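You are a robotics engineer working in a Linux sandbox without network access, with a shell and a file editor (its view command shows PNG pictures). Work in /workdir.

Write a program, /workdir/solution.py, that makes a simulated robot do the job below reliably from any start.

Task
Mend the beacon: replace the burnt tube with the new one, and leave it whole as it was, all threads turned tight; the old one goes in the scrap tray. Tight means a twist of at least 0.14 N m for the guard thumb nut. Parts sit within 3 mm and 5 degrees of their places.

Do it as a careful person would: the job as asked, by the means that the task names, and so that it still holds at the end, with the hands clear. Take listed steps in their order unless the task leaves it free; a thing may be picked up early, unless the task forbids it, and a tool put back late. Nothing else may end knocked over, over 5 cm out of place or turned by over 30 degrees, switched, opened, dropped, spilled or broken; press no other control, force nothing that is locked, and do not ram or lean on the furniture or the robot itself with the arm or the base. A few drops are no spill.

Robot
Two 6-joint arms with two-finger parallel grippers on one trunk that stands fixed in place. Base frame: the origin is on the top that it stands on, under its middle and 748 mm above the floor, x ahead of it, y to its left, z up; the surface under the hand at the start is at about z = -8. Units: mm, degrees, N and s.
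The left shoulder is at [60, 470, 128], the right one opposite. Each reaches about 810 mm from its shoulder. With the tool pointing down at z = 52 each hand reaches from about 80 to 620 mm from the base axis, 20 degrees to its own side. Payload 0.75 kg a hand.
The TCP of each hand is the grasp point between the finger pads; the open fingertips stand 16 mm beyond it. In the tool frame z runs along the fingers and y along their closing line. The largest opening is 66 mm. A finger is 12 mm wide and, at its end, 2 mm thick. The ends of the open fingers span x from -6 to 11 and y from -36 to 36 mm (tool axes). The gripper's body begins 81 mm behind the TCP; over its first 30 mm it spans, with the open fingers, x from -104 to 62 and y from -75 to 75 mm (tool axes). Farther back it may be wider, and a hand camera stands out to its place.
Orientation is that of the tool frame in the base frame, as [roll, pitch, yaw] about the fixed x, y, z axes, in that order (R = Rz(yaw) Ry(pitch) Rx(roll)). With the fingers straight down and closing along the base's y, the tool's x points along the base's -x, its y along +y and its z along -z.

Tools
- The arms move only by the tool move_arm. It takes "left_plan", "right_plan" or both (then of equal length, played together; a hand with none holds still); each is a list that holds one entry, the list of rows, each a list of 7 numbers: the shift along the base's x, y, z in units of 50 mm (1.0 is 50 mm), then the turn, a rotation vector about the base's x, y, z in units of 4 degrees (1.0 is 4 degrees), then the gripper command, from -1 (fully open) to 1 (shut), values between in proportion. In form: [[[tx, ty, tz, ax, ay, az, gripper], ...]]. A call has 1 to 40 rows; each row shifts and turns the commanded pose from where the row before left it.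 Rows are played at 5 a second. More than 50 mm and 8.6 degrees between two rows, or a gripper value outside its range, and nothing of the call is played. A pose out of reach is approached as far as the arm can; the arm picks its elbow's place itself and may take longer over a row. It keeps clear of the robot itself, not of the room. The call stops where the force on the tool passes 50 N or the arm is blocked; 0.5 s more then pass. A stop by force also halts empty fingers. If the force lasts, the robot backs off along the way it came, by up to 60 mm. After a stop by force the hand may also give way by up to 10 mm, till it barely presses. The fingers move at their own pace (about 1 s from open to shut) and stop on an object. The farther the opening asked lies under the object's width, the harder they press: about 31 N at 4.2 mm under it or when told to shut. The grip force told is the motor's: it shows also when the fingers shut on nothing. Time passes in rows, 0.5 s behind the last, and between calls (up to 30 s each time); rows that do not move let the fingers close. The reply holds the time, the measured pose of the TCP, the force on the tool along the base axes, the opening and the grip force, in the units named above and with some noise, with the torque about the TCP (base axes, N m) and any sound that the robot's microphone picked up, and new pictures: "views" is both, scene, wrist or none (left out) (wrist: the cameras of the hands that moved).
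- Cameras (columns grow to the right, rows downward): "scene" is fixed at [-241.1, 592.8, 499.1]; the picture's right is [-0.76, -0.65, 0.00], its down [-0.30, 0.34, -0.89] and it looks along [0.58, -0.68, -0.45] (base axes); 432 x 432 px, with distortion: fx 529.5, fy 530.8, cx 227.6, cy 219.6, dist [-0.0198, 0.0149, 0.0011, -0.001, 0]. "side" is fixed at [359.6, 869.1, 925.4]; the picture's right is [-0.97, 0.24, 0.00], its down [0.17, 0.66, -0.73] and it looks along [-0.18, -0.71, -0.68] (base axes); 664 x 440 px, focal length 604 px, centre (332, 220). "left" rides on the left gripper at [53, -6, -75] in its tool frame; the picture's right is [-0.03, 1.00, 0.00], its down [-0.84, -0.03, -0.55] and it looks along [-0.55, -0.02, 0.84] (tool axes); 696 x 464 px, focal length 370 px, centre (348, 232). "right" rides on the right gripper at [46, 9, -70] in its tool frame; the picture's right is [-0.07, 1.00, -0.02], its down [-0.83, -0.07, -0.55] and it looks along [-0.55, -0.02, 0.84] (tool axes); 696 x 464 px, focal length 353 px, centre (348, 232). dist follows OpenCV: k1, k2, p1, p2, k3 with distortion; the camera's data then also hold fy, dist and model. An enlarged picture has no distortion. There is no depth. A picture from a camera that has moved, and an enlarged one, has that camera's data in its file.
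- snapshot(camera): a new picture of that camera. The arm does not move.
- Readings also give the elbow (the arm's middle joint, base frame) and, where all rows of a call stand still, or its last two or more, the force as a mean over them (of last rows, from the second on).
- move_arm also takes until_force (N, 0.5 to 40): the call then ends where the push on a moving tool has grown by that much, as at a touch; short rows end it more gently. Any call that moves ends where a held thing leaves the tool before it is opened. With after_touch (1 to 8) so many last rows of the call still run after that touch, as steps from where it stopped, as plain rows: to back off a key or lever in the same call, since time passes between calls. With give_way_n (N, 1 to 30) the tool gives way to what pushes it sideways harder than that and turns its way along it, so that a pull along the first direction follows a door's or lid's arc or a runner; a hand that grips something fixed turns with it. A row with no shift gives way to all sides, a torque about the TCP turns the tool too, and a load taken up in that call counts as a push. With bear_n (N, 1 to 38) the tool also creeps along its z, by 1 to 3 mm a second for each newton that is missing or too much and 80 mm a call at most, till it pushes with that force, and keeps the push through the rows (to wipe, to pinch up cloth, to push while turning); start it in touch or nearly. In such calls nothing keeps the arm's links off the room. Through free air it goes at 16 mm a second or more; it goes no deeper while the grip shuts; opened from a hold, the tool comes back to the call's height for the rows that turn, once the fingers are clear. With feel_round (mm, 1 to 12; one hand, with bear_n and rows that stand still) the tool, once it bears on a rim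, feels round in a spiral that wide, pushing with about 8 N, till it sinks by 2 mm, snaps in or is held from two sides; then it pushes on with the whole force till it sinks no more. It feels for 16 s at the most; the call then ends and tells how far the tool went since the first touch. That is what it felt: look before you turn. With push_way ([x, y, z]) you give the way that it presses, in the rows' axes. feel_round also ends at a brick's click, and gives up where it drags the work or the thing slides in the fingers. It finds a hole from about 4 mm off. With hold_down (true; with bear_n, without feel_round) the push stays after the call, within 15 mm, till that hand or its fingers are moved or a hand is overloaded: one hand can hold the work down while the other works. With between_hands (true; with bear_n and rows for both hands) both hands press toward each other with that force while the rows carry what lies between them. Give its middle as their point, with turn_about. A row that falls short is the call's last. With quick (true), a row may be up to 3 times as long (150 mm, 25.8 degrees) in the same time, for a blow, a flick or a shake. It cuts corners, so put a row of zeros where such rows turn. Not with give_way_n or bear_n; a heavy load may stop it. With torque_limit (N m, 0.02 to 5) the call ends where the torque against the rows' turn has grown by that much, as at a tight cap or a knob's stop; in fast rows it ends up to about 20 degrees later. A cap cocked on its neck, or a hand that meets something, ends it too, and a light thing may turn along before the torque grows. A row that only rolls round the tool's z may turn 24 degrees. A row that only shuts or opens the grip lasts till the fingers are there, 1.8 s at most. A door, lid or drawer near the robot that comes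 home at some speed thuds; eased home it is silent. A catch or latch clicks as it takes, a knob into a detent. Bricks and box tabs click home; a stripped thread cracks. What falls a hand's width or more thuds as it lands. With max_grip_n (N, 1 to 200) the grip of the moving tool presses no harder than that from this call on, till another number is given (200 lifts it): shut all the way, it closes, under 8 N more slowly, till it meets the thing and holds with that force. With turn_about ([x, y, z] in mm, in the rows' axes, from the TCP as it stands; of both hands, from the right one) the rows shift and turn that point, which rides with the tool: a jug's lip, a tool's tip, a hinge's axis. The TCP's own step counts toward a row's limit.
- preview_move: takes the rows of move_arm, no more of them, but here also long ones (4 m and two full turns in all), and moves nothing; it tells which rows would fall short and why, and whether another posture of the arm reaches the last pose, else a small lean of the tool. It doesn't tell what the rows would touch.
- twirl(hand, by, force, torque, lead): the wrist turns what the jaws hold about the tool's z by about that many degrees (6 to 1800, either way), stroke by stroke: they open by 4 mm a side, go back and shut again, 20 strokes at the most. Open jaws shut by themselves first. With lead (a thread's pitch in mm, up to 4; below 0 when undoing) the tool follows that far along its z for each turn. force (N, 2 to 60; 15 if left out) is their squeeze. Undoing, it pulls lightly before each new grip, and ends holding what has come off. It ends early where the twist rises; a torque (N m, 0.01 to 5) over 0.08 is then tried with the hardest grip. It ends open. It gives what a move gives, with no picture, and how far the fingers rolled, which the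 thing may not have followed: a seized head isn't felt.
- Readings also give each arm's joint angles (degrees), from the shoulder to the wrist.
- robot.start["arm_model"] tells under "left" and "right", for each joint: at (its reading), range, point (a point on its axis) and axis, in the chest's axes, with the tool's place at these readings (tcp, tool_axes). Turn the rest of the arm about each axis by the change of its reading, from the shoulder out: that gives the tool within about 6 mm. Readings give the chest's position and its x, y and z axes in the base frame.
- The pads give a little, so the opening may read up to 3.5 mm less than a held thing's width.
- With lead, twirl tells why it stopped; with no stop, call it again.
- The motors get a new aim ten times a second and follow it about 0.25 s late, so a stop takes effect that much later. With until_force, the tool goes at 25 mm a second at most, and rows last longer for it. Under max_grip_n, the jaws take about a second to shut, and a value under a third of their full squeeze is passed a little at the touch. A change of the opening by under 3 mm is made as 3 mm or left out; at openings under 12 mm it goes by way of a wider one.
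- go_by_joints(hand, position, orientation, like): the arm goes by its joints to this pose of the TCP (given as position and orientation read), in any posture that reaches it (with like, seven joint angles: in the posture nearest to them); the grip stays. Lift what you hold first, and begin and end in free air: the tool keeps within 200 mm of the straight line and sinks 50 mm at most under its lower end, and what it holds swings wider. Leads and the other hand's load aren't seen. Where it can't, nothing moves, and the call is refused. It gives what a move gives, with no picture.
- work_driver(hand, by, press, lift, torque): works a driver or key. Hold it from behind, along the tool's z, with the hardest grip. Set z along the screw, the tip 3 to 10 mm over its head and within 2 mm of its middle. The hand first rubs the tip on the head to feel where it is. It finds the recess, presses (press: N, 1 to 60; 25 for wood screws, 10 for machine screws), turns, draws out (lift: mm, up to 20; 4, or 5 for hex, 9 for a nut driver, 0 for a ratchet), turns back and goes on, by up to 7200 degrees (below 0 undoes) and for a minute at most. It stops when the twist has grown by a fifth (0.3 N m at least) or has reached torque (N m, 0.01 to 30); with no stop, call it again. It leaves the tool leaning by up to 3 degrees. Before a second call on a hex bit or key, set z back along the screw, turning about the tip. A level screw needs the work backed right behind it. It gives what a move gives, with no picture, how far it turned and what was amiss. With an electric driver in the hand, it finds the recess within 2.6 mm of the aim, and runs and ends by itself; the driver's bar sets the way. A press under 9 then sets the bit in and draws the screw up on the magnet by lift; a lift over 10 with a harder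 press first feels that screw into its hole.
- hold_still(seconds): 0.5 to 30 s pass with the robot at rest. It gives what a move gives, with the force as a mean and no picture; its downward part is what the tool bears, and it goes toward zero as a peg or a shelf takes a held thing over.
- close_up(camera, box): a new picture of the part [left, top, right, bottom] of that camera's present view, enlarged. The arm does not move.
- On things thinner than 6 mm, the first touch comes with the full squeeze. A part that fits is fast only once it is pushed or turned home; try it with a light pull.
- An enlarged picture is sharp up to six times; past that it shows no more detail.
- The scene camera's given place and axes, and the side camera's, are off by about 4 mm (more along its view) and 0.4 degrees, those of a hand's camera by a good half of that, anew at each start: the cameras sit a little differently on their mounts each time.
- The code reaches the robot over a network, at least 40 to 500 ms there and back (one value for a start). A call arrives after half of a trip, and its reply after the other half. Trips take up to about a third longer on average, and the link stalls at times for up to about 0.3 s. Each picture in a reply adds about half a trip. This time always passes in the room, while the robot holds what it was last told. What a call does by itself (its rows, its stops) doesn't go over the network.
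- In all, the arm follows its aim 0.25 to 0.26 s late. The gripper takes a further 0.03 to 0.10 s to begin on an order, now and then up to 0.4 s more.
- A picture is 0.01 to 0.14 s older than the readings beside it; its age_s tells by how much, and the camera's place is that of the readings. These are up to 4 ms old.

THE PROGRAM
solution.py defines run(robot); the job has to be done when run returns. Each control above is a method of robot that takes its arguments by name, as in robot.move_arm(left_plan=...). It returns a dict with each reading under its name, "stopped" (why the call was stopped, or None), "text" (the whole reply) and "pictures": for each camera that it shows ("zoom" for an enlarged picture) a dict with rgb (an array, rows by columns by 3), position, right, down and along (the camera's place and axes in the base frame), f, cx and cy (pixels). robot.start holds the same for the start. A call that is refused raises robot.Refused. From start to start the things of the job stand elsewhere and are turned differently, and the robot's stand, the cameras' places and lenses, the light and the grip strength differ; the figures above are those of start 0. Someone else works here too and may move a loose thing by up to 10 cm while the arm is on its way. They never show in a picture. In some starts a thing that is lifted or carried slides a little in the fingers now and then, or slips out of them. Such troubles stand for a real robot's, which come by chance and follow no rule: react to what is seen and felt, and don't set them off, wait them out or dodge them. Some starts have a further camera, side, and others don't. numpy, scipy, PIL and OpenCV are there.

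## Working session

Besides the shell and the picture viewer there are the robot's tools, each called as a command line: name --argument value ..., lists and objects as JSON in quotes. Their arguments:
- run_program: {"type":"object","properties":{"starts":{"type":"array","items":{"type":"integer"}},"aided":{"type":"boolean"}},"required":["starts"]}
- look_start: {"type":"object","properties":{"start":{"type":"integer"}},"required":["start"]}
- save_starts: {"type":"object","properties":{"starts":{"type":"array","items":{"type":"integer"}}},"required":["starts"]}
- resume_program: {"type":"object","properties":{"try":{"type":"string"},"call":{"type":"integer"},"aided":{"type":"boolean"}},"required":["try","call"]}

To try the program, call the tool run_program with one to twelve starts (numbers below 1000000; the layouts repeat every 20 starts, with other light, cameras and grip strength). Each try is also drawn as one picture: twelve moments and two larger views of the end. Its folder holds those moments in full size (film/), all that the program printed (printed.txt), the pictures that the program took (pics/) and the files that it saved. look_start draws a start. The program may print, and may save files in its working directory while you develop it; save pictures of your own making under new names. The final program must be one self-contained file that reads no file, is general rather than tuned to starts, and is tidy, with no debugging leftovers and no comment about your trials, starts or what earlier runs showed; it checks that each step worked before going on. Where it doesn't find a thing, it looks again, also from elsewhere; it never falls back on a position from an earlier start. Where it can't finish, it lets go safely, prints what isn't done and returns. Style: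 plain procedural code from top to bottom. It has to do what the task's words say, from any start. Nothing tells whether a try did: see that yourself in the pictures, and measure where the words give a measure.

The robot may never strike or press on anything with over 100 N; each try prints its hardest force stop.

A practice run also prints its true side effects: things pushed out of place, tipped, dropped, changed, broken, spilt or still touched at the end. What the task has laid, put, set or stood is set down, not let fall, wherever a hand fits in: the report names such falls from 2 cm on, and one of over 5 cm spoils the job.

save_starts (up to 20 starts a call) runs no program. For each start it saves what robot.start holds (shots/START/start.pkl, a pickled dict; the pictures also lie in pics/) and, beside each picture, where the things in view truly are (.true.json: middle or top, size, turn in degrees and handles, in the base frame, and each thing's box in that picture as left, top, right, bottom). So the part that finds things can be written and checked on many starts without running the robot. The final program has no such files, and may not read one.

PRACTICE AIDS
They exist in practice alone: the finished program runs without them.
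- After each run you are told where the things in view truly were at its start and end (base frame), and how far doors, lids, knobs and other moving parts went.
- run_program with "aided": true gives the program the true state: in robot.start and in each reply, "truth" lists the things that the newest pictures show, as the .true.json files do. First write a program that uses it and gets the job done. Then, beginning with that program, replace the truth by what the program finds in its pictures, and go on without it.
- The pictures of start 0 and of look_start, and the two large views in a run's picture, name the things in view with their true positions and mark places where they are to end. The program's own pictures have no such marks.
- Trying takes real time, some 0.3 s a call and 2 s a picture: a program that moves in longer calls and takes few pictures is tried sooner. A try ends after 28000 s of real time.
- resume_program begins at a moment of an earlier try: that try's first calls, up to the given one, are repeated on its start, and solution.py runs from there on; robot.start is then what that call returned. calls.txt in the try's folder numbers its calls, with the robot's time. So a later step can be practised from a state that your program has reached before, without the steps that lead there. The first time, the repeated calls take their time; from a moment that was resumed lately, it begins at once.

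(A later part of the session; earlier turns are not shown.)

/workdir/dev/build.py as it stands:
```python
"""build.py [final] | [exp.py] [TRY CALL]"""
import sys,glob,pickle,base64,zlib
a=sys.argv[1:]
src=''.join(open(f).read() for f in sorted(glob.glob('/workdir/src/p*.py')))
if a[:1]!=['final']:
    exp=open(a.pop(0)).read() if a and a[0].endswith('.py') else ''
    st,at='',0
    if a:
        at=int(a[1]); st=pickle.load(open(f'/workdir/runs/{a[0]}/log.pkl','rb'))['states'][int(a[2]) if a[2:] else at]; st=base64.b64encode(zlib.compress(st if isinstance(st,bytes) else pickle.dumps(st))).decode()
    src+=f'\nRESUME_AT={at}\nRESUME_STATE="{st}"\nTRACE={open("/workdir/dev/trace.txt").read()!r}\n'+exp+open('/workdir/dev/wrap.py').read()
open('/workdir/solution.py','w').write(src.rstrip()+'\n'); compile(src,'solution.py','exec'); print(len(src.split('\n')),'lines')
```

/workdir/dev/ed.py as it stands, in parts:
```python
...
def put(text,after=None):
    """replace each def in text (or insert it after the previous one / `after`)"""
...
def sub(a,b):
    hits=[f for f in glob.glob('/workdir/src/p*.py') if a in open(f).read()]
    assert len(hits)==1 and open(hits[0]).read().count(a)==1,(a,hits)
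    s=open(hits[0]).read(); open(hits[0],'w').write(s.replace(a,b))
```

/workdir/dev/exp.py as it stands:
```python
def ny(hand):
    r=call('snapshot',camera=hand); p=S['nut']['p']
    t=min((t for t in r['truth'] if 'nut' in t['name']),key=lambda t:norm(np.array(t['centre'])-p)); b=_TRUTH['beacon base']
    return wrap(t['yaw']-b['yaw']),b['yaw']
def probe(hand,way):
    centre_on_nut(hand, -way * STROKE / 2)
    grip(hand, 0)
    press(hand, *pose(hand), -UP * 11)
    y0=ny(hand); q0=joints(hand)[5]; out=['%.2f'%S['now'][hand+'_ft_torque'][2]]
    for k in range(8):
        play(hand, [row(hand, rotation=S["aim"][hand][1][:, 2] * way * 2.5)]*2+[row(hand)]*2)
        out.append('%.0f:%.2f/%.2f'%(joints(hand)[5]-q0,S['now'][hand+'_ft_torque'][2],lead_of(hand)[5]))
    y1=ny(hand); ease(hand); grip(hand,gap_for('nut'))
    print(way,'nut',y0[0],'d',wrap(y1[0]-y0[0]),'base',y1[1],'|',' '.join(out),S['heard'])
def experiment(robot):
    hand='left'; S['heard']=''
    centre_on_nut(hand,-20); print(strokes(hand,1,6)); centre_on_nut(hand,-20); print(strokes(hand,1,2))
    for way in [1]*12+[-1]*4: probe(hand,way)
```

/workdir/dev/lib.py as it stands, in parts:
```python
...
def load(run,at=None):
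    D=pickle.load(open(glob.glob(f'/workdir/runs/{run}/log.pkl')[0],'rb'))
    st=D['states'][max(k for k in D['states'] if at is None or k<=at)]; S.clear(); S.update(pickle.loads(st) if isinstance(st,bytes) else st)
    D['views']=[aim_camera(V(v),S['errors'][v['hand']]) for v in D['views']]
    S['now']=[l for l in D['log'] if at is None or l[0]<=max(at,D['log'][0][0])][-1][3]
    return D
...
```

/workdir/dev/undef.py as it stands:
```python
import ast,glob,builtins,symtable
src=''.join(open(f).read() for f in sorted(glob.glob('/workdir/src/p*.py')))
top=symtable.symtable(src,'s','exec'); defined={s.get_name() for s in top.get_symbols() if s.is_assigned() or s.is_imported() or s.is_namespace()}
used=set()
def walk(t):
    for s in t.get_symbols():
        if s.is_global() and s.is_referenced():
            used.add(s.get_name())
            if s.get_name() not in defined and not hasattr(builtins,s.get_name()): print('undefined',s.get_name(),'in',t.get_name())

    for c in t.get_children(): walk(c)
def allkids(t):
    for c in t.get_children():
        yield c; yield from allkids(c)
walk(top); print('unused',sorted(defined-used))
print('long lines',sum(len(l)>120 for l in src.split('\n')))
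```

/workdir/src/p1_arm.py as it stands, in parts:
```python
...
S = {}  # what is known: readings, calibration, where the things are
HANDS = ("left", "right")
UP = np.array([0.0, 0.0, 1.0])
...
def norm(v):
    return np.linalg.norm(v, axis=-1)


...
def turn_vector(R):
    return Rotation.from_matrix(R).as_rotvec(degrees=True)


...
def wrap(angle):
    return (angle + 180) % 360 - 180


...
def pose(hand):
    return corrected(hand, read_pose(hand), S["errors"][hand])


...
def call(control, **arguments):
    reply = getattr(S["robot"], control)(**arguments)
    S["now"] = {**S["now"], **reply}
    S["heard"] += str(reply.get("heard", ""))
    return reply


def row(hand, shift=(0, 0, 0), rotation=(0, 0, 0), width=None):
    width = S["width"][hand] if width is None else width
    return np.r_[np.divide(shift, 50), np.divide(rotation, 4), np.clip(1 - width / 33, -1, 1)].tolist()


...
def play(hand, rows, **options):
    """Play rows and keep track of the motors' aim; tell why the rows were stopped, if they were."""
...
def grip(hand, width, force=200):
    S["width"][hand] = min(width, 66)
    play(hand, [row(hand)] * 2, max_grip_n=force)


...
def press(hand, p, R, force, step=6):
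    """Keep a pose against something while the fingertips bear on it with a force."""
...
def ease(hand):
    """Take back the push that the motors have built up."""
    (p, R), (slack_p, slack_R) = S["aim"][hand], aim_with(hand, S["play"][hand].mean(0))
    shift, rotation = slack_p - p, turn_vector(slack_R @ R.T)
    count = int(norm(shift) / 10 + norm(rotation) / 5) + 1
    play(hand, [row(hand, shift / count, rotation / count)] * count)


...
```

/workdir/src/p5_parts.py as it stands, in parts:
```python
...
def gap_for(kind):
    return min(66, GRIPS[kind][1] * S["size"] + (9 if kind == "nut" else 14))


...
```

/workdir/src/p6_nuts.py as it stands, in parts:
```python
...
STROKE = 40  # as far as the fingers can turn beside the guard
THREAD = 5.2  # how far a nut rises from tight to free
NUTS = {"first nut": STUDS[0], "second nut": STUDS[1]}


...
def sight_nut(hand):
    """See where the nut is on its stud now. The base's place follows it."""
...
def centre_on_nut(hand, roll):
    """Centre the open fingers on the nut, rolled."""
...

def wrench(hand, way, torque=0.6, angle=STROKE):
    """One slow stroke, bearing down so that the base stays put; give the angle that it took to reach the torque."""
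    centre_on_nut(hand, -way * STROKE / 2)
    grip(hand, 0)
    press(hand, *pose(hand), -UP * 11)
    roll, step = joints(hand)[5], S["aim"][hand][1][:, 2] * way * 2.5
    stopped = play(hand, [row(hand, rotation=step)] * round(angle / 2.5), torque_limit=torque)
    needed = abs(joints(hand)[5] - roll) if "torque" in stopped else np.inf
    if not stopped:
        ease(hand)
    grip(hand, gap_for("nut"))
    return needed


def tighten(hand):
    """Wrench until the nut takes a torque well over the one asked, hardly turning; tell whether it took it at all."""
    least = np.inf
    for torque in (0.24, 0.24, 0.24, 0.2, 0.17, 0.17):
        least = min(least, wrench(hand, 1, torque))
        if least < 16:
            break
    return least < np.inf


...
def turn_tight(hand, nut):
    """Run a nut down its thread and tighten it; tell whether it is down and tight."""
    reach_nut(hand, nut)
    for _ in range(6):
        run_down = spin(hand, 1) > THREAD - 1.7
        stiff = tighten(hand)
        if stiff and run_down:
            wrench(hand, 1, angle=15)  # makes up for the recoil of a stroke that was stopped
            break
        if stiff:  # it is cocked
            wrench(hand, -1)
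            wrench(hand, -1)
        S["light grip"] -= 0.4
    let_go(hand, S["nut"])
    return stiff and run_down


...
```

```bash
cd /workdir && cat dev/ed.py && python - <<'E'
import sys; sys.path.insert(0,'dev')
from ed import *
put('''def wrench(hand, way, torque=0.6, angle=STROKE):
    """One slow stroke, bearing down so that the base stays put; give the twist read at its end, infinite at a stop."""
    centre_on_nut(hand, -way * STROKE / 2)
    grip(hand, 0)
    press(hand, *pose(hand), -UP * 11)
    step = S["aim"][hand][1][:, 2] * way * 2.5
    stopped = play(hand, [row(hand, rotation=step)] * round(angle / 2.5), torque_limit=torque)
    twist = np.inf if "torque" in stopped else way * S["now"][hand + "_ft_torque"][2]
    if not stopped:
        ease(hand)
    grip(hand, gap_for("nut"))
    return twist
''')
put('''def tighten(hand):
    """Wrench a nut that has begun to resist until it keeps a firm twist, drags the base or lets the fingers slip."""
    before = S["base"]["R"]
    for _ in range(8):
        if wrench(hand, 1, angle=STROKE / 2) > FIRM or norm(turn_vector(S["base"]["R"] @ before.T)) > 6:
            break
''')
sub('''        stiff = tighten(hand)
        if stiff and run_down:
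            wrench(hand, 1, angle=15)  # makes up for the recoil of a stroke that was stopped
''','''        stiff = any(wrench(hand, 1, torque) > FIRM for torque in (0.24, 0.24, 0.24, 0.2, 0.17, 0.17))
        if stiff and run_down:
            tighten(hand)
''')
sub('''THREAD = 5.2  # how far a nut rises from tight to free
''','''THREAD = 5.2  # how far a nut rises from tight to free
FIRM = 0.14 + 0.12 + 0.1  # N m: the twist asked, the wrist's friction and a margin
''')
E
cat > dev/tight.py <<'E'

def ny(hand):
    r=call('snapshot',camera=hand); p=S['nut']['p']
    n=[t for t in r['truth'] if 'nut' in t['name']]; b=_TRUTH['beacon base']
    t=min(n,key=lambda t:norm(np.array(t['centre'])-p))
    return wrap(t['yaw']-b['yaw']),b['yaw']
def tighten(hand):
    out=[]
    for w in (-1,1):
        play(hand,[row(hand,rotation=S["aim"][hand][1][:,2]*w*2.5)]*2); out.append('%.2f'%S['now'][hand+'_ft_torque'][2])
    y0=ny(hand); b0=y0[1]
    for k in range(10):
        tw=wrench(hand,1,angle=20); y=ny(hand)
        out.append('%d/%.2f'%(-wrap(y[0]-y0[0]),tw)); y0=y
        if abs(wrap(y[1]-b0))>15: break
    print('T',' '.join(out),'base',wrap(y[1]-b0),S['heard'][-30:])
E
python dev/undef.py; python dev/build.py dev/tight.py
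```

```text
"""helpers to edit src by function name"""
import re,glob
def _find(name):
    for f in sorted(glob.glob('/workdir/src/p*.py')):
        s=open(f).read(); m=re.search(r'^def %s\(.*?(?=^\S|\Z)'%name,s.replace('\ndef %s('%name,'\ndef %s('%name),flags=re.S|re.M)
        if m: return f,s,m
    raise KeyError(name)
def put(text,after=None):
    """replace each def in text (or insert it after the previous one / `after`)"""
    for block in re.split(r'\n\n\n(?=def )',text.strip('\n')):
        name=re.match(r'def (\w+)',block)[1]
        try:
            f,s,m=_find(name); tail=m[0][len(m[0].rstrip('\n')):]; s=s[:m.start()]+block+tail+s[m.end():]
        except KeyError:
            f,s,m=_find(after); e=m.start()+len(m[0].rstrip('\n')); s=s[:e]+'\n\n\n'+block+s[e:]
        open(f,'w').write(s); after=name
def drop(*names):
    for name in names:
        f,s,m=_find(name); s=s[:m.start()]+s[m.end():]; open(f,'w').write(s.rstrip('\n')+'\n')
def sub(a,b):
    hits=[f for f in glob.glob('/workdir/src/p*.py') if a in open(f).read()]
    assert len(hits)==1 and open(hits[0]).read().count(a)==1,(a,hits)
    s=open(hits[0]).read(); open(hits[0],'w').write(s.replace(a,b))
unused ['run']
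long lines 0
2094 lines
```

run_program --starts '[26,28,29,31,32,33,37,39,44,50,58,40]' --aided true

```text
start 26: the program ran to its end; ended at 412 s after 169 calls; force stops 0; side effects: none; picture: runs/044_start26/film.png
truly, at the start (base frame, mm): beacon base middle [175.0, 117.0, 25.0], turned -92.0 degrees; new tube middle [342.0, 327.0, 12.0], turned 120.0 degrees; amber dome middle [174.0, 117.0, 69.0], turned -92.0 degrees; wire guard middle [175.0, 117.0, 82.0], turned -92.0 degrees; guard thumb nut middle [177.0, 177.0, 46.0], turned -92.0 degrees; guard thumb nut middle [172.0, 57.0, 47.0], turned 20.0 degrees; scrap top [215.0, -211.0, 0.0], turned 97.0 degrees; alarm clock middle [464.0, -557.0, 73.0], turned -57.0 degrees; leaflet middle [453.0, -165.0, 128.0], turned -101.0 degrees; spare tube holder middle [335.0, 176.0, 6.0], turned -125.0 degrees; scrap tray middle [215.0, -211.0, 14.0], turned 97.0 degrees; fuse bin middle [519.0, 437.0, 54.0], turned -85.0 degrees
truly, at the end (base frame, mm): beacon base middle [175.0, 117.0, 25.0], turned -92.0 degrees; new tube middle [342.0, 327.0, 12.0], turned 120.0 degrees; amber dome middle [174.0, 117.0, 69.0], turned -92.0 degrees; wire guard middle [175.0, 117.0, 82.0], turned -92.0 degrees; guard thumb nut middle [177.0, 177.0, 46.0], turned -92.0 degrees; guard thumb nut middle [172.0, 57.0, 47.0], turned 20.0 degrees; scrap top [215.0, -211.0, 0.0], turned 97.0 degrees; leaflet middle [453.0, -165.0, 128.0], turned -101.0 degrees; scrap tray middle [215.0, -211.0, 14.0], turned 97.0 degrees; fuse bin middle [519.0, 437.0, 54.0], turned -85.0 degrees; spare tube holder middle [335.0, 176.0, 6.0], turned -125.0 degrees; alarm clock middle [464.0, -557.0, 73.0],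 turned -57.0 degrees
Stopped: the new tube was not found. Not done: stand the new tube ready; take off the first nut; take off the second nut; take off the guard; take off the dome; take off the lens; take off the ring; put the burnt tube in the tray; put on the new tube; put on the ring; put on the lens; put on the dome; put on the guard; turn the first nut tight; turn the second nut tight

start 28: the program ran to its end; ended at 1839 s after 1237 calls; force stops 0; side effects: none; picture: runs/044_start28/film.png
truly, at the start (base frame, mm): beacon base middle [245.0, 81.0, 18.0], turned -133.0 degrees; new tube middle [259.0, 215.0, 6.0], turned 59.0 degrees; amber dome middle [245.0, 81.0, 60.0], turned -133.0 degrees; wire guard middle [245.0, 81.0, 73.0], turned -133.0 degrees; guard thumb nut middle [285.0, 123.0, 38.0], turned -133.0 degrees; guard thumb nut middle [205.0, 39.0, 39.0], turned 12.0 degrees; scrap top [359.0, -205.0, -5.0], turned -88.0 degrees; scrap tray middle [359.0, -205.0, 10.0], turned -88.0 degrees; leaflet middle [550.0, 124.0, 128.0], turned -94.0 degrees; spare tube holder middle [374.0, 439.0, 0.0], turned -133.0 degrees
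truly, at the end (base frame, mm): beacon base middle [266.0, 76.0, 18.0], turned -119.0 degrees; new tube middle [266.0, 76.0, 43.0], turned -119.0 degrees; amber dome middle [267.0, 75.0, 60.0], turned -121.0 degrees; wire guard middle [266.0, 75.0, 73.0], turned -119.0 degrees; guard thumb nut middle [295.0, 126.0, 38.0], turned -158.0 degrees; guard thumb nut middle [238.0, 26.0, 38.0], turned 173.0 degrees; burnt tube middle [353.0, -226.0, 10.0], turned -152.0 degrees; scrap top [361.0, -203.0, -5.0], turned -88.0 degrees; spare tube holder middle [374.0, 439.0, 0.0], turned -133.0 degrees; scrap tray middle [361.0, -203.0, 10.0], turned -88.0 degrees; leaflet middle [550.0, 124.0, 128.0], turned -94.0 degrees; fuse bin middle [534.0, 586.0, 49.0], turned -48.0 degrees; alarm clock middle [633.0, -385.0, 71.0], turned -93.0 degrees
T -0.12 0.07 17/0.36 14/0.38 0/0.40 1/0.41 0/0.37 0/0.30 0/0.32 1/0.33 0/0.35 0/0.34 base 4.0 
T -0.09 0.11 -1/0.33 base 17.0

start 29: the program ran to its end; ended at 2367 s after 1397 calls; force stops 0; side effects: none; picture: runs/044_start29/film.png
truly, at the start (base frame, mm): beacon base middle [133.0, 111.0, 25.0], turned -99.0 degrees; new tube middle [262.0, -75.0, 13.0], turned -158.0 degrees; amber dome middle [133.0, 111.0, 67.0], turned -99.0 degrees; wire guard middle [133.0, 111.0, 81.0], turned -99.0 degrees; guard thumb nut middle [142.0, 168.0, 46.0], turned 169.0 degrees; guard thumb nut middle [124.0, 54.0, 45.0], turned -99.0 degrees; scrap top [146.0, -209.0, 2.0], turned -74.0 degrees; alarm clock middle [423.0, -662.0, 80.0], turned -113.0 degrees; spare tube holder middle [352.0, 215.0, 7.0], turned -148.0 degrees; fuse bin middle [527.0, 412.0, 63.0], turned -102.0 degrees; leaflet middle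 [476.0, -161.0, 127.0], turned -95.0 degrees; scrap tray middle [146.0, -209.0, 14.0], turned -74.0 degrees
truly, at the end (base frame, mm): beacon base middle [135.0, 111.0, 25.0], turned -100.0 degrees; new tube middle [135.0, 111.0, 50.0], turned -100.0 degrees; amber dome middle [135.0, 111.0, 67.0], turned -100.0 degrees; wire guard middle [135.0, 110.0, 80.0], turned -100.0 degrees; guard thumb nut middle [145.0, 169.0, 45.0], turned -35.0 degrees; guard thumb nut middle [125.0, 54.0, 45.0], turned 12.0 degrees; burnt tube middle [138.0, -225.0, 16.0], turned -90.0 degrees; scrap top [145.0, -209.0, 2.0], turned -74.0 degrees; leaflet middle [476.0, -161.0, 127.0], turned -95.0 degrees; fuse bin middle [527.0, 412.0, 63.0], turned -102.0 degrees; spare tube holder middle [352.0, 215.0, 7.0], turned -148.0 degrees; scrap tray middle [145.0, -209.0, 14.0], turned -74.0 degrees; alarm clock middle [423.0, -662.0, 80.0], turned -113.0 degrees
T -0.13 0.09 7/0.15 1/0.06 0/0.26 1/0.32 1/0.33 9/0.13 0/0.37 11/0.24 0/0.22 1/0.19 base 0.0 
T -0.08 0.09 4/0.39 2/0.53 1/0.40 0/0.31 1/0.40 0/0.40 0/0.36 1/0.28 0/0.40 0/0.23 base 0.0

start 31: the program ran to its end; ended at 1629 s after 1219 calls; force stops 0; side effects: none; picture: runs/044_start31/film.png
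truly, at the start (base frame, mm): beacon base middle [186.0, 166.0, 24.0], turned -29.0 degrees; new tube middle [337.0, 207.0, 11.0], turned 32.0 degrees; amber dome middle [186.0, 166.0, 67.0], turned -29.0 degrees; wire guard middle [186.0, 166.0, 81.0], turned -29.0 degrees; guard thumb nut middle [134.0, 195.0, 46.0], turned 172.0 degrees; guard thumb nut middle [238.0, 137.0, 45.0], turned 85.0 degrees; scrap top [249.0, -52.0, 0.0], turned -121.0 degrees; alarm clock middle [438.0, -503.0, 68.0], turned -100.0 degrees; spare tube holder middle [365.0, 357.0, 6.0], turned -71.0 degrees; fuse bin middle [562.0, 530.0, 59.0], turned -97.0 degrees
truly, at the end (base frame, mm): beacon base middle [188.0, 165.0, 24.0], turned -26.0 degrees; amber dome middle [188.0, 166.0, 67.0], turned -26.0 degrees; wire guard middle [188.0, 167.0, 81.0], turned -26.0 degrees; guard thumb nut middle [135.0, 192.0, 45.0], turned 75.0 degrees; guard thumb nut middle [242.0, 139.0, 45.0], turned 179.0 degrees; burnt tube middle [249.0, -59.0, 15.0], turned 152.0 degrees; scrap top [249.0, -52.0, 0.0], turned -121.0 degrees; spare tube holder middle [365.0, 357.0, 6.0], turned -71.0 degrees; alarm clock middle [438.0, -503.0, 68.0], turned -100.0 degrees; fuse bin middle [562.0, 530.0, 59.0], turned -97.0 degrees; scrap tray middle [249.0, -52.0, 13.0], turned -121.0 degrees
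T -0.17 0.07 17/0.63 16/0.31 18/0.39 19/0.46 7/0.50 7/0.43 15/0.51 4/inf 15/0.50 2/inf base 1.0 
T -0.13 0.06 14/0.73 1/inf 1/inf 11/0.44 13/0.36 18/0.38 1/inf 10/0.46 5/0.54 10/0.45 base 1.0

start 32: the program ran to its end; ended at 1237 s after 869 calls; force stops 0; side effects: none; picture: runs/044_start32/film.png
truly, at the start (base frame, mm): beacon base middle [226.0, 201.0, 22.0], turned -91.0 degrees; new tube middle [235.0, 486.0, 9.0], turned 42.0 degrees; amber dome middle [226.0, 201.0, 64.0], turned -91.0 degrees; wire guard middle [226.0, 201.0, 78.0], turned -91.0 degrees; guard thumb nut middle [228.0, 260.0, 42.0], turned -91.0 degrees; guard thumb nut middle [225.0, 143.0, 44.0], turned -55.0 degrees; scrap top [193.0, 9.0, -2.0], turned -158.0 degrees; spare tube holder middle [290.0, 399.0, 32.0], turned -138.0 degrees; alarm clock middle [649.0, -322.0, 75.0], turned -82.0 degrees; fuse bin middle [440.0, 617.0, 54.0], turned -95.0 degrees; leaflet middle [513.0, 115.0, 123.0], turned -77.0 degrees
truly, at the end (base frame, mm): beacon base middle [227.0, 202.0, 22.0], turned -92.0 degrees; new tube middle [227.0, 202.0, 47.0], turned -92.0 degrees; amber dome middle [227.0, 202.0, 64.0], turned -92.0 degrees; wire guard middle [336.0, 361.0, 25.0], turned -89.0 degrees; guard thumb nut middle [333.0, 166.0, 1.0], turned 178.0 degrees; guard thumb nut middle [330.0, 225.0, 1.0], turned 155.0 degrees; burnt tube middle [184.0, 21.0, 25.0], turned 91.0 degrees; scrap top [193.0, 9.0, -2.0], turned -158.0 degrees; spare tube holder middle [290.0, 399.0, 32.0], turned -47.0 degrees; fuse bin middle [440.0, 617.0, 54.0], turned -95.0 degrees; leaflet middle [514.0, 115.0, 123.0], turned -78.0 degrees; alarm clock middle [649.0,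 -322.0, 75.0], turned -82.0 degrees
Stopped: the guard was not found. Not done: put on the guard; turn the first nut tight; turn the second nut tight

start 33: the program ran to its end; ended at 2412 s after 1362 calls; force stops 0; side effects: none; picture: runs/044_start33/film.png
truly, at the start (base frame, mm): beacon base middle [201.0, 54.0, 25.0], turned -129.0 degrees; new tube middle [185.0, 320.0, 12.0], turned 41.0 degrees; amber dome middle [201.0, 54.0, 69.0], turned -129.0 degrees; wire guard middle [201.0, 54.0, 83.0], turned -129.0 degrees; guard thumb nut middle [239.0, 101.0, 46.0], turned -129.0 degrees; guard thumb nut middle [163.0, 7.0, 46.0], turned -129.0 degrees; scrap top [381.0, -252.0, 1.0], turned -86.0 degrees; scrap tray middle [381.0, -252.0, 15.0], turned -86.0 degrees; spare tube holder middle [452.0, 353.0, 36.0], turned -52.0 degrees; leaflet middle [567.0, -15.0, 135.0], turned -94.0 degrees; alarm clock middle [522.0, -498.0, 70.0], turned -89.0 degrees
truly, at the end (base frame, mm): beacon base middle [199.0, 56.0, 25.0], turned -112.0 degrees; amber dome middle [201.0, 55.0, 69.0], turned -113.0 degrees; wire guard middle [200.0, 56.0, 83.0], turned -112.0 degrees; guard thumb nut middle [222.0, 112.0, 46.0], turned 175.0 degrees; guard thumb nut middle [177.0, 0.0, 46.0], turned -45.0 degrees; burnt tube middle [384.0, -251.0, 28.0], turned -19.0 degrees; scrap top [381.0, -252.0, 1.0], turned -86.0 degrees; spare tube holder middle [452.0, 353.0, 36.0], turned -52.0 degrees; scrap tray middle [381.0, -252.0, 15.0], turned -86.0 degrees; alarm clock middle [522.0, -498.0, 70.0], turned -89.0 degrees; fuse bin middle [605.0, 526.0, 61.0], turned -44.0 degrees
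T -0.08 0.10 5/0.26 2/0.29 12/0.40 10/0.43 0/0.56 1/0.37 1/0.43 0/0.42 6/0.48 -1/0.32 base 11.0 
T -0.09 0.10 7/0.14 13/0.22 8/0.22 19/0.26 10/0.34 0/0.18 -2/0.30 0/0.10 1/0.37 1/0.22 base 10.0

start 37: the program ran to its end; ended at 1992 s after 1312 calls; force stops 0; side effects: none; picture: runs/044_start37/film.png
truly, at the start (base frame, mm): beacon base middle [252.0, -43.0, 23.0], turned -84.0 degrees; new tube middle [136.0, 144.0, 10.0], turned 125.0 degrees; amber dome middle [252.0, -42.0, 67.0], turned -84.0 degrees; wire guard middle [252.0, -43.0, 80.0], turned -84.0 degrees; guard thumb nut middle [246.0, 17.0, 46.0], turned -19.0 degrees; guard thumb nut middle [258.0, -102.0, 45.0], turned -142.0 degrees; scrap top [343.0, -207.0, -1.0], turned -78.0 degrees; leaflet middle [472.0, 129.0, 132.0], turned -87.0 degrees; scrap tray middle [343.0, -207.0, 12.0], turned -78.0 degrees; alarm clock middle [516.0, -434.0, 71.0], turned -66.0 degrees; spare tube holder middle [293.0, 387.0, 5.0], turned -80.0 degrees
truly, at the end (base frame, mm): beacon base middle [251.0, -43.0, 23.0], turned -79.0 degrees; new tube middle [251.0, -43.0, 49.0], turned -79.0 degrees; amber dome middle [251.0, -42.0, 67.0], turned -79.0 degrees; wire guard middle [252.0, -44.0, 80.0], turned -80.0 degrees; guard thumb nut middle [240.0, 16.0, 44.0], turned -39.0 degrees; guard thumb nut middle [262.0, -102.0, 44.0], turned -47.0 degrees; burnt tube middle [325.0, -207.0, 14.0], turned 137.0 degrees; scrap top [342.0, -207.0, -1.0], turned -78.0 degrees; spare tube holder middle [293.0, 387.0, 5.0], turned -80.0 degrees; scrap tray middle [342.0, -207.0, 12.0], turned -78.0 degrees; alarm clock middle [516.0, -434.0, 71.0], turned -66.0 degrees; leaflet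 middle [474.0, 129.0, 132.0], turned -87.0 degrees; fuse bin middle [434.0, 599.0, 56.0], turned -57.0 degrees
T -0.12 0.09 2/0.54 1/0.25 9/0.18 -1/0.23 1/0.25 15/0.22 0/0.29 1/0.34 0/0.29 18/0.30 base 1.0 
T -0.11 0.07 7/0.33 0/0.26 2/0.29 0/0.14 17/0.27 0/0.32 1/0.29 6/0.32 0/0.40 1/0.39 base 0.0

start 39: the program ran to its end; ended at 1094 s after 572 calls; force stops 0; side effects: none; picture: runs/044_start39/film.png
truly, at the start (base frame, mm): beacon base middle [207.0, 67.0, 26.0], turned -116.0 degrees; new tube middle [319.0, 393.0, 13.0], turned -136.0 degrees; amber dome middle [207.0, 67.0, 69.0], turned -116.0 degrees; wire guard middle [207.0, 67.0, 82.0], turned -116.0 degrees; guard thumb nut middle [232.0, 120.0, 46.0], turned -116.0 degrees; guard thumb nut middle [181.0, 14.0, 47.0], turned -98.0 degrees; scrap top [204.0, -252.0, 2.0], turned -109.0 degrees; leaflet middle [433.0, -11.0, 129.0], turned -104.0 degrees; spare tube holder middle [317.0, 250.0, 36.0], turned -168.0 degrees; scrap tray middle [204.0, -252.0, 15.0], turned -109.0 degrees; fuse bin middle [556.0, 496.0, 58.0], turned -109.0 degrees
truly, at the end (base frame, mm): beacon base middle [208.0, 62.0, 26.0], turned -126.0 degrees; new tube middle [79.0, 90.0, 29.0], turned 131.0 degrees; reflector ring middle [176.0, 191.0, 5.0], turned -126.0 degrees; clear inner lens middle [325.0, 193.0, 28.0], turned -156.0 degrees; amber dome middle [88.0, -79.0, 35.0], turned -127.0 degrees; wire guard middle [98.0, 267.0, 44.0], turned -127.0 degrees; guard thumb nut middle [131.0, 135.0, 5.0], turned -150.0 degrees; guard thumb nut middle [265.0, 176.0, 5.0], turned -178.0 degrees; burnt tube middle [122.0, -13.0, 14.0], turned -136.0 degrees; scrap top [204.0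, -252.0, 2.0], turned -109.0 degrees; spare tube holder middle [317.0, 250.0, 36.0], turned -168.0 degrees; alarm clock middle [333.0, -520.0, 80.0], turned -174.0 degrees; scrap tray middle [204.0, -252.0, 15.0], turned -109.0 degrees; fuse bin middle [556.0, 496.0, 58.0], turned -109.0 degrees; leaflet middle [433.0, -11.0, 129.0], turned -104.0 degrees
Stopped: the scrap tray was not found. Not done: put the burnt tube in the tray; put on the new tube; put on the ring; put on the lens; put on the dome; put on the guard; turn the first nut tight; turn the second nut tight

start 44: the program ran to its end; ended at 1945 s after 1308 calls; force stops 0; side effects: none; picture: runs/044_start44/film.png
truly, at the start (base frame, mm): beacon base middle [151.0, 179.0, 25.0], turned -29.0 degrees; new tube middle [282.0, 246.0, 12.0], turned -81.0 degrees; amber dome middle [151.0, 179.0, 68.0], turned -29.0 degrees; wire guard middle [151.0, 179.0, 81.0], turned -29.0 degrees; guard thumb nut middle [100.0, 207.0, 46.0], turned -173.0 degrees; guard thumb nut middle [202.0, 150.0, 46.0], turned 95.0 degrees; scrap top [354.0, -195.0, 1.0], turned -94.0 degrees; alarm clock middle [662.0, -427.0, 71.0], turned -59.0 degrees; scrap tray middle [354.0, -195.0, 15.0], turned -94.0 degrees; spare tube holder middle [247.0, 396.0, 7.0], turned -123.0 degrees; leaflet middle [463.0, 181.0, 126.0], turned -75.0 degrees; fuse bin middle [355.0, 619.0, 58.0], turned -77.0 degrees
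truly, at the end (base frame, mm): beacon base middle [172.0, 221.0, 25.0], turned -14.0 degrees; new tube middle [172.0, 221.0, 50.0], turned -14.0 degrees; amber dome middle [173.0, 221.0, 68.0], turned -16.0 degrees; wire guard middle [173.0, 221.0, 81.0], turned -13.0 degrees; guard thumb nut middle [115.0, 235.0, 45.0], turned -52.0 degrees; guard thumb nut middle [229.0, 206.0, 45.0], turned 8.0 degrees; burnt tube middle [358.0, -190.0, 28.0], turned 128.0 degrees; scrap top [354.0, -195.0, 1.0], turned -94.0 degrees; spare tube holder middle [247.0, 396.0, 7.0], turned -123.0 degrees; leaflet middle [463.0, 181.0, 126.0], turned -75.0 degrees; scrap tray middle [354.0, -195.0, 15.0], turned -94.0 degrees; fuse bin middle [355.0, 619.0, 58.0], turned -77.0 degrees
T -0.08 0.04 14/0.21 20/0.36 4/0.39 7/0.32 14/0.40 18/0.43 4/0.49 1/0.34 1/0.48 1/0.30 base 2.0 
T -0.09 0.08 7/0.38 6/0.23 16/0.19 18/0.18 17/0.30 9/0.30 16/0.27 0/0.34 0/0.56 base 20.0

start 50: the program ran to its end; ended at 1949 s after 1271 calls; force stops 0; side effects: none; picture: runs/044_start50/film.png
truly, at the start (base frame, mm): beacon base middle [286.0, 93.0, 27.0], turned -120.0 degrees; new tube middle [289.0, 221.0, 14.0], turned -12.0 degrees; amber dome middle [285.0, 94.0, 73.0], turned -120.0 degrees; wire guard middle [286.0, 93.0, 87.0], turned -120.0 degrees; guard thumb nut middle [318.0, 147.0, 49.0], turned -120.0 degrees; guard thumb nut middle [255.0, 40.0, 50.0], turned -166.0 degrees; scrap top [229.0, -145.0, 2.0], turned -171.0 degrees; spare tube holder middle [380.0, 284.0, 8.0], turned -45.0 degrees; scrap tray middle [229.0, -145.0, 14.0], turned -171.0 degrees; leaflet middle [512.0, -22.0, 139.0], turned -107.0 degrees; fuse bin middle [634.0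, 415.0, 61.0], turned -82.0 degrees
truly, at the end (base frame, mm): beacon base middle [281.0, 97.0, 27.0], turned -120.0 degrees; new tube middle [281.0, 97.0, 54.0], turned -120.0 degrees; amber dome middle [283.0, 98.0, 73.0], turned -121.0 degrees; wire guard middle [282.0, 97.0, 87.0], turned -120.0 degrees; guard thumb nut middle [312.0, 151.0, 49.0], turned -69.0 degrees; guard thumb nut middle [251.0, 44.0, 49.0], turned -58.0 degrees; burnt tube middle [233.0, -141.0, 30.0], turned 74.0 degrees; scrap top [229.0, -145.0, 2.0], turned -171.0 degrees; spare tube holder middle [380.0, 284.0, 8.0], turned -45.0 degrees; alarm clock middle [426.0, -568.0, 76.0], turned -172.0 degrees; scrap tray middle [229.0, -145.0, 14.0], turned -171.0 degrees; fuse bin middle [634.0, 415.0, 61.0], turned -82.0 degrees; leaflet middle [512.0, -22.0, 139.0], turned -107.0 degrees
T -0.04 0.11 7/0.44 1/0.51 1/0.52 6/0.19 0/0.16 -1/0.15 0/0.26 1/0.15 7/-0.10 0/0.06 base 0.0 
T -0.05 0.04 2/0.16 2/0.13 0/0.09 7/0.19 0/-0.01 0/0.11 0/0.02 0/-0.14 7/0.19 0/0.22 base 0.0

start 58: the program ran to its end; ended at 2053 s after 1478 calls; force stops 0; side effects: none; picture: runs/044_start58/film.png
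truly, at the start (base frame, mm): beacon base middle [208.0, 59.0, 23.0], turned -45.0 degrees; new tube middle [391.0, 44.0, 11.0], turned -44.0 degrees; amber dome middle [208.0, 59.0, 65.0], turned -45.0 degrees; wire guard middle [208.0, 59.0, 78.0], turned -45.0 degrees; guard thumb nut middle [168.0, 100.0, 43.0], turned -45.0 degrees; guard thumb nut middle [249.0, 18.0, 43.0], turned -45.0 degrees; scrap top [318.0, -140.0, 0.0], turned -84.0 degrees; spare tube holder middle [309.0, 200.0, 33.0], turned -18.0 degrees; scrap tray middle [318.0, -140.0, 14.0], turned -84.0 degrees; leaflet middle [579.0, -47.0, 135.0], turned -90.0 degrees; fuse bin middle [543.0, 412.0, 62.0], turned -87.0 degrees
truly, at the end (base frame, mm): beacon base middle [220.0, 71.0, 23.0], turned -29.0 degrees; new tube middle [220.0, 71.0, 48.0], turned -29.0 degrees; amber dome middle [220.0, 71.0, 65.0], turned -28.0 degrees; wire guard middle [219.0, 71.0, 78.0], turned -29.0 degrees; guard thumb nut middle [170.0, 99.0, 43.0], turned 175.0 degrees; guard thumb nut middle [270.0, 43.0, 43.0], turned 82.0 degrees; burnt tube middle [320.0, -130.0, 26.0], turned 61.0 degrees; scrap top [318.0, -139.0, 0.0], turned -84.0 degrees; spare tube holder middle [309.0, 200.0, 33.0], turned -18.0 degrees; fuse bin middle [543.0, 412.0, 62.0], turned -87.0 degrees; scrap tray middle [318.0, -139.0, 14.0], turned -84.0 degrees
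T -0.08 0.13 2/0.38 7/0.31 1/0.19 0/0.13 0/0.14 0/0.13 1/0.22 0/0.04 0/0.11 0/0.16 base 2.0 
T -0.09 0.10 5/0.32 10/0.18 7/0.23 4/0.29 0/0.21 11/0.25 0/0.25 0/0.16 15/0.27 15/0.37 base 15.0

start 40: the program ran to its end; ended at 1531 s after 986 calls; force stops 0; side effects: beacon guard is still touched; picture: runs/044_start40/film.png
truly, at the start (base frame, mm): 
truly, at the end (base frame, mm): 
ValueError('min() iterable argument is empty') ['g', 'tighten', 'ny']
```

```bash
cd /workdir && cat dev/lib.py | head -40; cat > dev/tw.py <<'E'
"""tw.py RUNPREFIX: twist about the tool axis at the end of each finishing stroke"""
exec(open('/workdir/dev/lib.py').read())
for r in sorted(glob.glob('/workdir/runs/%s_*'%sys.argv[1])):
    D=load(r.split('/')[-1]); out=[];last=0
    adv=[x.split('/')[0] for l in open(r+'/printed.txt') if l.startswith('T ') for x in l.split() if '/' in x]
    for i,(n,c,k,now) in enumerate(D['log']):
        if k.get('torque_limit')==0.6:
            h=[h for h in HANDS if h+'_plan' in k][0]
            if len(k[h+'_plan'][0])==16: continue
            R=Rotation.from_euler('xyz',now[h+'_orientation'],degrees=True).as_matrix()
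            if n-last>20: out.append('\n   |')
            last=n
            pre=D['log'][i-1][3]
            out.append('%s/%.2f(w%.1f>%.1f)'%(adv.pop(0) if adv else '?',-np.array(now[h+'_ft_torque'])@R[:,2],pre[h+'_width'],now[h+'_width']))
    print(r.split('start')[1],' '.join(out))
E
python dev/tw.py 044
```

```text
import glob,pickle,sys,time,json
exec(''.join(open(f).read() for f in sorted(glob.glob('/workdir/src/p*.py'))))
np.set_printoptions(precision=2,suppress=True,linewidth=200)
class V(dict):
    def __missing__(s,k):
        if k=='rgb': return cv2.imdecode(s['png'],1)
        if k=='image': s[k]=cv2.GaussianBlur(s['rgb'].astype(np.float32),(0,0),.8); return s[k]
        raise KeyError(k)
def load(run,at=None):
    D=pickle.load(open(glob.glob(f'/workdir/runs/{run}/log.pkl')[0],'rb'))
    st=D['states'][max(k for k in D['states'] if at is None or k<=at)]; S.clear(); S.update(pickle.loads(st) if isinstance(st,bytes) else st)
    D['views']=[aim_camera(V(v),S['errors'][v['hand']]) for v in D['views']]
    S['now']=[l for l in D['log'] if at is None or l[0]<=max(at,D['log'][0][0])][-1][3]
    return D
def draw(v,Es,k=2,cols=((0,255,0),(255,0,255),(0,255,255))*9):
    im=cv2.resize(v['rgb'],None,fx=k,fy=k,interpolation=cv2.INTER_CUBIC if k>1 else cv2.INTER_AREA)
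    for E,col in zip(Es,cols):
        for u in (E if E.shape[1]==2 else project(v,E[:,:3])):
            if abs(u).max()<5000: cv2.circle(im,tuple(np.round(((u+.5)*k-.5)*16).astype(int)),12 if k>1 else 6,col,-1,cv2.LINE_AA,4)
    return im[:,:,::-1].copy()
def label(im,s): cv2.putText(im,s,(3,14),0,.45,(0,0,0),3); cv2.putText(im,s,(3,14),0,.45,(0,255,255),1); return im
def tile(ims,n,f='/workdir/dev/t.png'):
    ims=list(ims)+[0*ims[0]]*(-len(ims)%n); cv2.imwrite(f,np.vstack([np.hstack(ims[i:i+n]) for i in range(0,len(ims),n)]))
def plot(series,size=(300,300),title=''):
    im=np.full((size[1],size[0],3),255,np.uint8); A=np.vstack([s for s in series if len(s)]); lo,hi=A.min(0),A.max(0); hi=hi+1e-6
    f=lambda p:np.c_[10+(p[:,0]-lo[0])/(hi[0]-lo[0])*(size[0]-20),size[1]-10-(p[:,1]-lo[1])/(hi[1]-lo[1])*(size[1]-40)].astype(np.int32)
    z=f(np.zeros((1,2)))[0]; cv2.line(im,(int(z[0]),0),(int(z[0]),size[1]),(200,200,200)); cv2.line(im,(0,int(z[1])),(size[0],int(z[1])),(200,200,200))
    rg=np.random.RandomState(1)
    for s in series:
        c=tuple(int(x) for x in rg.randint(0,200,3))
        if len(s):
            cv2.polylines(im,[f(s)],False,c,1,cv2.LINE_AA)
            for p in f(s): cv2.circle(im,tuple(int(x) for x in p),2,c,-1)
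    cv2.putText(im,title+' x %.1f..%.1f y %.1f..%.1f'%(lo[0],hi[0],lo[1],hi[1]),(3,14),0,.4,(0,0,0)); return im
26 
28 
   | 17/0.35(w18.7>18.9) 14/0.39(w17.9>17.8) 0/0.41(w18.9>17.6) 1/0.39(w19.0>17.6) 0/0.35(w19.0>17.6) 0/0.30(w19.0>17.6) 0/0.31(w19.0>17.6) 1/0.32(w19.0>17.6) 0/0.35(w19.0>17.8) 0/0.34(w19.0>17.8) 
   | -1/0.31(w19.4>17.6)
29 
   | 7/0.14(w18.6>19.0) 1/0.05(w18.0>18.6) 0/0.25(w17.8>18.0) 1/0.31(w17.8>18.8) 1/0.32(w17.8>18.8) 9/0.13(w17.8>18.4) 0/0.36(w18.2>18.4) 11/0.24(w18.2>17.6) 0/0.20(w19.0>17.6) 1/0.19(w19.2>17.6) 
   | 4/0.39(w18.8>17.6) 2/0.53(w21.6>18.4) 1/0.40(w19.0>17.8) 0/0.32(w19.0>17.8) 1/0.41(w19.0>17.8) 0/0.41(w19.0>17.8) 0/0.37(w19.0>17.8) 1/0.29(w19.0>18.0) 0/0.41(w19.0>17.8) 0/0.24(w19.0>18.0)
31 
   | 17/0.63(w19.2>19.2) 16/0.31(w18.5>18.2) 18/0.42(w19.5>19.5) 19/0.49(w18.8>18.8) 7/0.54(w19.0>18.0) 7/0.42(w19.5>18.8) 15/0.52(w19.5>19.5) 4/-0.37(w18.5>18.5) 15/0.52(w18.2>18.2) 2/-0.52(w19.5>18.5) 
   | 14/0.73(w19.0>19.0) 1/-0.04(w18.8>18.2) 1/0.02(w19.0>18.5) 11/0.45(w18.8>18.2) 13/0.34(w19.5>19.2) 18/0.39(w19.5>19.2) 1/-0.05(w18.5>18.5) 10/0.47(w18.5>18.0) 5/0.54(w19.5>18.2) 10/0.45(w22.5>19.2)
32 
33 
   | 5/0.27(w19.5>19.9) 2/0.30(w19.1>19.5) 12/0.41(w19.1>19.5) 10/0.41(w18.3>18.7) 0/0.55(w19.5>18.7) 1/0.37(w19.5>18.3) 1/0.42(w19.5>18.3) 0/0.42(w19.9>18.3) 6/0.48(w19.1>18.7) -1/0.33(w19.9>18.3) 
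   | 7/0.15(w19.5>18.3) 13/0.20(w19.9>19.5) 8/0.21(w19.5>19.9) 19/0.26(w18.7>18.7) 10/0.35(w18.3>18.3) 0/0.18(w19.9>18.7) -2/0.31(w23.4>20.7) 0/0.10(w19.9>18.3) 1/0.36(w19.9>18.3) 1/0.22(w19.9>18.7)
37 
   | 2/0.54(w19.2>18.6) 1/0.24(w19.2>18.6) 9/0.18(w19.4>18.4) -1/0.25(w19.7>18.4) 1/0.26(w19.7>18.4) 15/0.22(w19.7>19.7) 0/0.30(w19.2>19.7) 1/0.32(w18.9>19.2) 0/0.29(w19.2>19.7) 18/0.30(w19.2>19.2) 
   | 7/0.34(w19.4>18.4) 0/0.25(w19.7>18.6) 2/0.29(w19.7>18.4) 0/0.14(w19.7>18.4) 17/0.27(w19.7>19.7) 0/0.32(w18.9>19.7) 1/0.29(w18.6>19.7) 6/0.32(w18.6>19.4) 0/0.40(w18.4>19.4) 1/0.39(w18.4>19.4)
39 
40 
44 
   | 14/0.22(w19.3>19.3) 20/0.37(w18.2>18.2) 4/0.40(w19.1>18.2) 7/0.33(w19.3>18.6) 14/0.42(w19.3>19.3) 18/0.47(w18.6>18.4) 4/0.50(w18.9>18.2) 1/0.36(w19.1>18.2) 1/0.49(w19.3>18.2) 1/0.31(w19.3>18.2) 
   | 7/0.38(w18.6>19.3) 6/0.24(w18.2>19.1) 16/0.20(w18.2>18.2) 18/0.19(w19.3>19.3) 17/0.31(w18.6>18.6) 9/0.30(w18.9>17.9) 16/0.26(w19.3>19.1) 0/0.33(w20.0>18.2) 0/0.56(w19.8>19.6)
50 
   | 7/0.44(w19.6>19.6) 1/0.51(w20.0>19.4) 1/0.52(w20.2>19.4) 6/0.20(w20.2>18.9) 0/0.17(w20.5>18.9) -1/0.15(w20.5>19.1) 0/0.26(w20.5>18.9) 1/0.15(w20.5>19.1) 7/-0.11(w20.5>19.6) 0/0.07(w20.5>19.8) 
   | 2/0.13(w20.5>19.1) 2/0.13(w20.5>18.9) 0/0.07(w20.5>19.1) 7/0.17(w20.5>19.8) 0/-0.00(w20.2>19.8) 0/0.08(w20.2>19.8) 0/0.02(w20.2>19.6) 0/-0.14(w20.2>19.8) 7/0.17(w20.2>20.2) 0/0.20(w19.8>20.5)
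58 
   | 2/0.38(w18.4>17.7) 7/0.32(w18.7>17.7) 1/0.20(w18.7>17.7) 0/0.12(w18.7>17.3) 0/0.14(w19.0>17.3) 0/0.13(w19.0>17.7) 1/0.23(w19.0>17.3) 0/0.03(w19.0>17.7) 0/0.12(w19.0>17.7) 0/0.16(w19.0>17.3) 
   | 5/0.33(w17.7>18.7) 10/0.18(w17.7>18.0) 7/0.23(w17.7>17.7) 4/0.30(w18.7>17.3) 0/0.21(w19.0>17.3) 11/0.25(w18.0>17.7) 0/0.27(w18.4>18.7) 0/0.18(w18.7>18.7) 15/0.27(w18.4>18.7) 15/0.38(w17.7>17.7)
```

```bash
cd /workdir && cut -c1-170 runs/044_start26/say.txt | tail -8; echo; tail -22 runs/044_start32/say.txt | cut -c1-170; echo; tail -22 runs/044_start39/say.txt | cut -c1-170; cat dev/ov.py dev/ft.py dev/lg.py
```

```text
[0 0s] MARK look_round()
[52 93s]   look_round() -> None
[52 93s] MARK stand_tube()
[103 234s]   find(left new tube) -> <tube [141.5 120.2  13.5] yaw -1.5 tilt 103.2 m 0.89>
[169 412s] MARK end
[169 412s] real 1181.1875004768372 cpu 615.005300672

[614 964s]   sight_on_beacon(left tube 0) -> <tube [234.4 200.1  25.6] yaw -92.8 tilt 0.9 m 0.84>
[614 964s]   put_on(left new tube) -> None
[614 964s] MARK put_on(left ring)
[646 996s]   sink(left [239.5  199.04  48.47] A) -> True
[669 1017s]   sink(left [239.76 199.27  48.09] A) -> True
[677 1025s]   sight_on_beacon(left ring 0) -> <ring [234.3 199.7  29. ] yaw -92.8 tilt 0.3 m 0.79>
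[677 1025s]   put_on(left ring) -> None
[677 1025s] MARK put_on(left lens)
[705 1054s]   sink(left [238.69 199.01  77.42] A) -> True
[740 1086s]   sink(left [238.22 199.2   76.84] A) -> True
[747 1094s]   sight_on_beacon(left lens 0) -> <lens [234.3 199.8  25.8] yaw -92.8 tilt 0.7 m 0.89>
[747 1094s]   put_on(left lens) -> None
[747 1094s] MARK put_on(left dome)
[782 1128s]   sink(left [238.24 198.96  84.38] A) -> True
[809 1153s]   sink(left [239.05 198.92  85.22] A) -> True
[816 1161s]   sight_on_beacon(left dome 0) -> <dome [234.8 200.   25.5] yaw -92.7 tilt 0.3 m 0.82>
[816 1161s]   put_on(left dome) -> None
[816 1161s] MARK put_on(left guard)
[828 1176s]   !  stopped in row 5 (left hand): the held thing left the tool; the comman [-0.01, 0.05]
[833 1184s]   sight_on_beacon(left guard 0) -> None
[869 1236s] MARK end
[869 1236s] real 1348.9871606826782 cpu 134.377131872

[349 766s]   lift_nut(left second nut) -> True
[349 766s]   turn_off(left second nut <nut [228.4 115.8  37.9] yaw -120.5 tilt 0.1 m 0.88>) -> True
[363 785s]   take_off(left second nut -60) -> None
[363 785s] MARK take_off(left guard)
[368 794s]   sight_on_beacon(left guard 0) -> <guard [207.   60.1  36.6] yaw -127.4 tilt 0.4 m 0.78>
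[395 828s]   take_off(left guard) -> None
[395 828s] MARK take_off(left dome)
[399 836s]   sight_on_beacon(left dome 0) -> <dome [206.5  61.5  31.3] yaw -126.8 tilt 0.5 m 0.87>
[428 872s]   take_off(left dome) -> None
[428 872s] MARK take_off(left lens)
[433 880s]   sight_on_beacon(left lens 0) -> <lens [206.8  60.   31.5] yaw -126.8 tilt 0.7 m 0.99>
[461 915s]   take_off(left lens) -> None
[461 915s] MARK take_off(left ring)
[465 921s]   sight_on_beacon(left ring 0) -> <ring [207.6  59.7  34.9] yaw -126.8 tilt 0.2 m 0.80>
[494 957s]   take_off(left ring) -> None
[494 957s] MARK scrap_tube()
[494 957s] MARK pull_tube()
[543 1034s]   ! pop  [-0.09, 0.05]
[544 1036s]   tug(([211.85  51.34  50.05] A) ([189.16  70.64  46.2 ] A) [ 0.1  -0.17  1.  ]) -> True
[548 1049s]   pull_tube() -> True
[572 1094s] MARK end
[572 1094s] real 1166.646781206131 cpu 64.019830197
"""ov.py RUN [from to] [filter]  : tile views with their fits -> dev/t.png (env K scale, N columns, CROP)"""
import os
exec(open('/workdir/dev/lib.py').read())
a=sys.argv[1:]
D=load(a[0]+'*' if len(a[0])<4 else a[0])
lo,hi=(int(a[1]),int(a[2])) if len(a)>2 else (0,10**6)
flt=a[3] if len(a)>3 else ''
K=float(os.environ.get('K',.7)); ims=[]
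for v in D['views']:
    if not lo<=v['n']<=hi: continue
    fs=[f for f in D['fits'] if f['view']==v['id']]
    if flt and not any(flt in ' '.join(f['who']) for f in fs): continue
    im=draw(v,[] if os.environ.get('RAW') else [f['px'] for f in fs[-3:]],K)
    if os.environ.get('CROP'):
        c=[int(float(x)*K) for x in os.environ['CROP'].split(',')]; im=im[c[1]:c[3],c[0]:c[2]].copy()
    ims.append(label(im,'%d %s '%(v['n'],v['hand'][0])+' '.join('%s:%.2f'%(f['kind'],f['match']) for f in fs[-3:])))
ims=ims[::int(os.environ.get('STEP',1))]
print(len(ims)); tile(ims,min(len(ims),int(os.environ.get('N',3))))
"""ft.py RUN from to name,name : truth and fits at each look"""
exec(open('/workdir/dev/lib.py').read())
a=sys.argv[1:]; D=load(a[0]); names=a[3].split(',')
for v in D['views']:
    if int(a[1])<=v['n']<=int(a[2]):
        fs=[f for f in D['fits'] if f['view']==v['id']]; tip=v['fingers']['p']
        print(v['n'],' '.join('%s%s y%d t%s'%(t['name'][-4:],[int(c) for c in t['centre']],t['yaw'],t.get('tilt')) for t in v['truth'] or [] if any(n in t['name'] for n in names) and norm((np.array(t['centre'])-tip)[:2])<90),'|',' '.join('%s%s y%.1f t%.1f m%.2f'%(f['kind'],f['p'].round(1).tolist(),heading(f['R'][:,0]),tilt(f['R']),f['match']) for f in fs[:4]))
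"""lg.py RUN from to : per-call poses"""
exec(open('/workdir/dev/lib.py').read())
a=sys.argv[1:]; D=load(a[0]); lo,hi=int(a[1]),int(a[2])
for n,c,k,r in D['log']:
    if lo<=n<=hi and c!='snapshot':
      S['now']=r
      for h in HANDS:
        if h+'_plan' in k or k.get('hand')==h:
            rows=np.array(k[h+'_plan'][0]) if h+'_plan' in k else np.zeros((1,7)); p,R=pose(h)
            print(n,h[0],'r%d'%len(rows),'d',(rows[:,:3].sum(0)*50).round(1),'tip',(p+R@TIP).round(1),'miss',(p+R@TIP-r['goal'][0]-r['goal'][1]@TIP).round(1) if r.get('goal') else '-','q',joints(h).round(0),'F',r[h+'_ft_force'],'T',r[h+'_ft_torque'][2],'w',r[h+'_width'],r[h+'_grasp_force'],r['stopped'] or '', r['lead'][h].round(1).ravel() if len(a)>3 else '')
```

```bash
cd /workdir && python - <<'E'
import sys; sys.path.insert(0,'dev')
from ed import *
put('''def wrench(hand, way, torque=0.6, start=-STROKE / 2, angle=STROKE):
    """One slow stroke, bearing down so that the base stays put; give the twist read at its end, infinite at a stop."""
    centre_on_nut(hand, way * start)
    grip(hand, 0)
    press(hand, *pose(hand), -UP * 11)
    step = S["aim"][hand][1][:, 2] * way * 2.5
    stopped = play(hand, [row(hand, rotation=step)] * round(angle / 2.5), torque_limit=torque)
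    twist = np.inf if "torque" in stopped else way * S["now"][hand + "_ft_torque"][2]
    if not stopped:
        ease(hand)
    grip(hand, gap_for("nut"))
    return twist
''')
put('''def tighten(hand):
    """Wrench a nut that has begun to resist until it keeps a firm twist, drags the base or lets the fingers slip."""
    before, twists = S["base"]["R"], [0]
    for start in (-STROKE / 2, 0) * 4:  # in one half of a stroke the fingers merely ride down the knurls
        twists.append(wrench(hand, 1, start=start, angle=STROKE / 2))
        sight_nut(hand)
        if min(twists[-2:]) > FIRM or norm(turn_vector(S["base"]["R"] @ before.T)) > 6:
            break
''')
sub('''FIRM = 0.14 + 0.12 + 0.1  #''','''FIRM = 0.14 + 0.12 + 0.14  #''')
E
K=.55 N=4 python dev/ov.py 044_start26 0 60
```

```text
26
```

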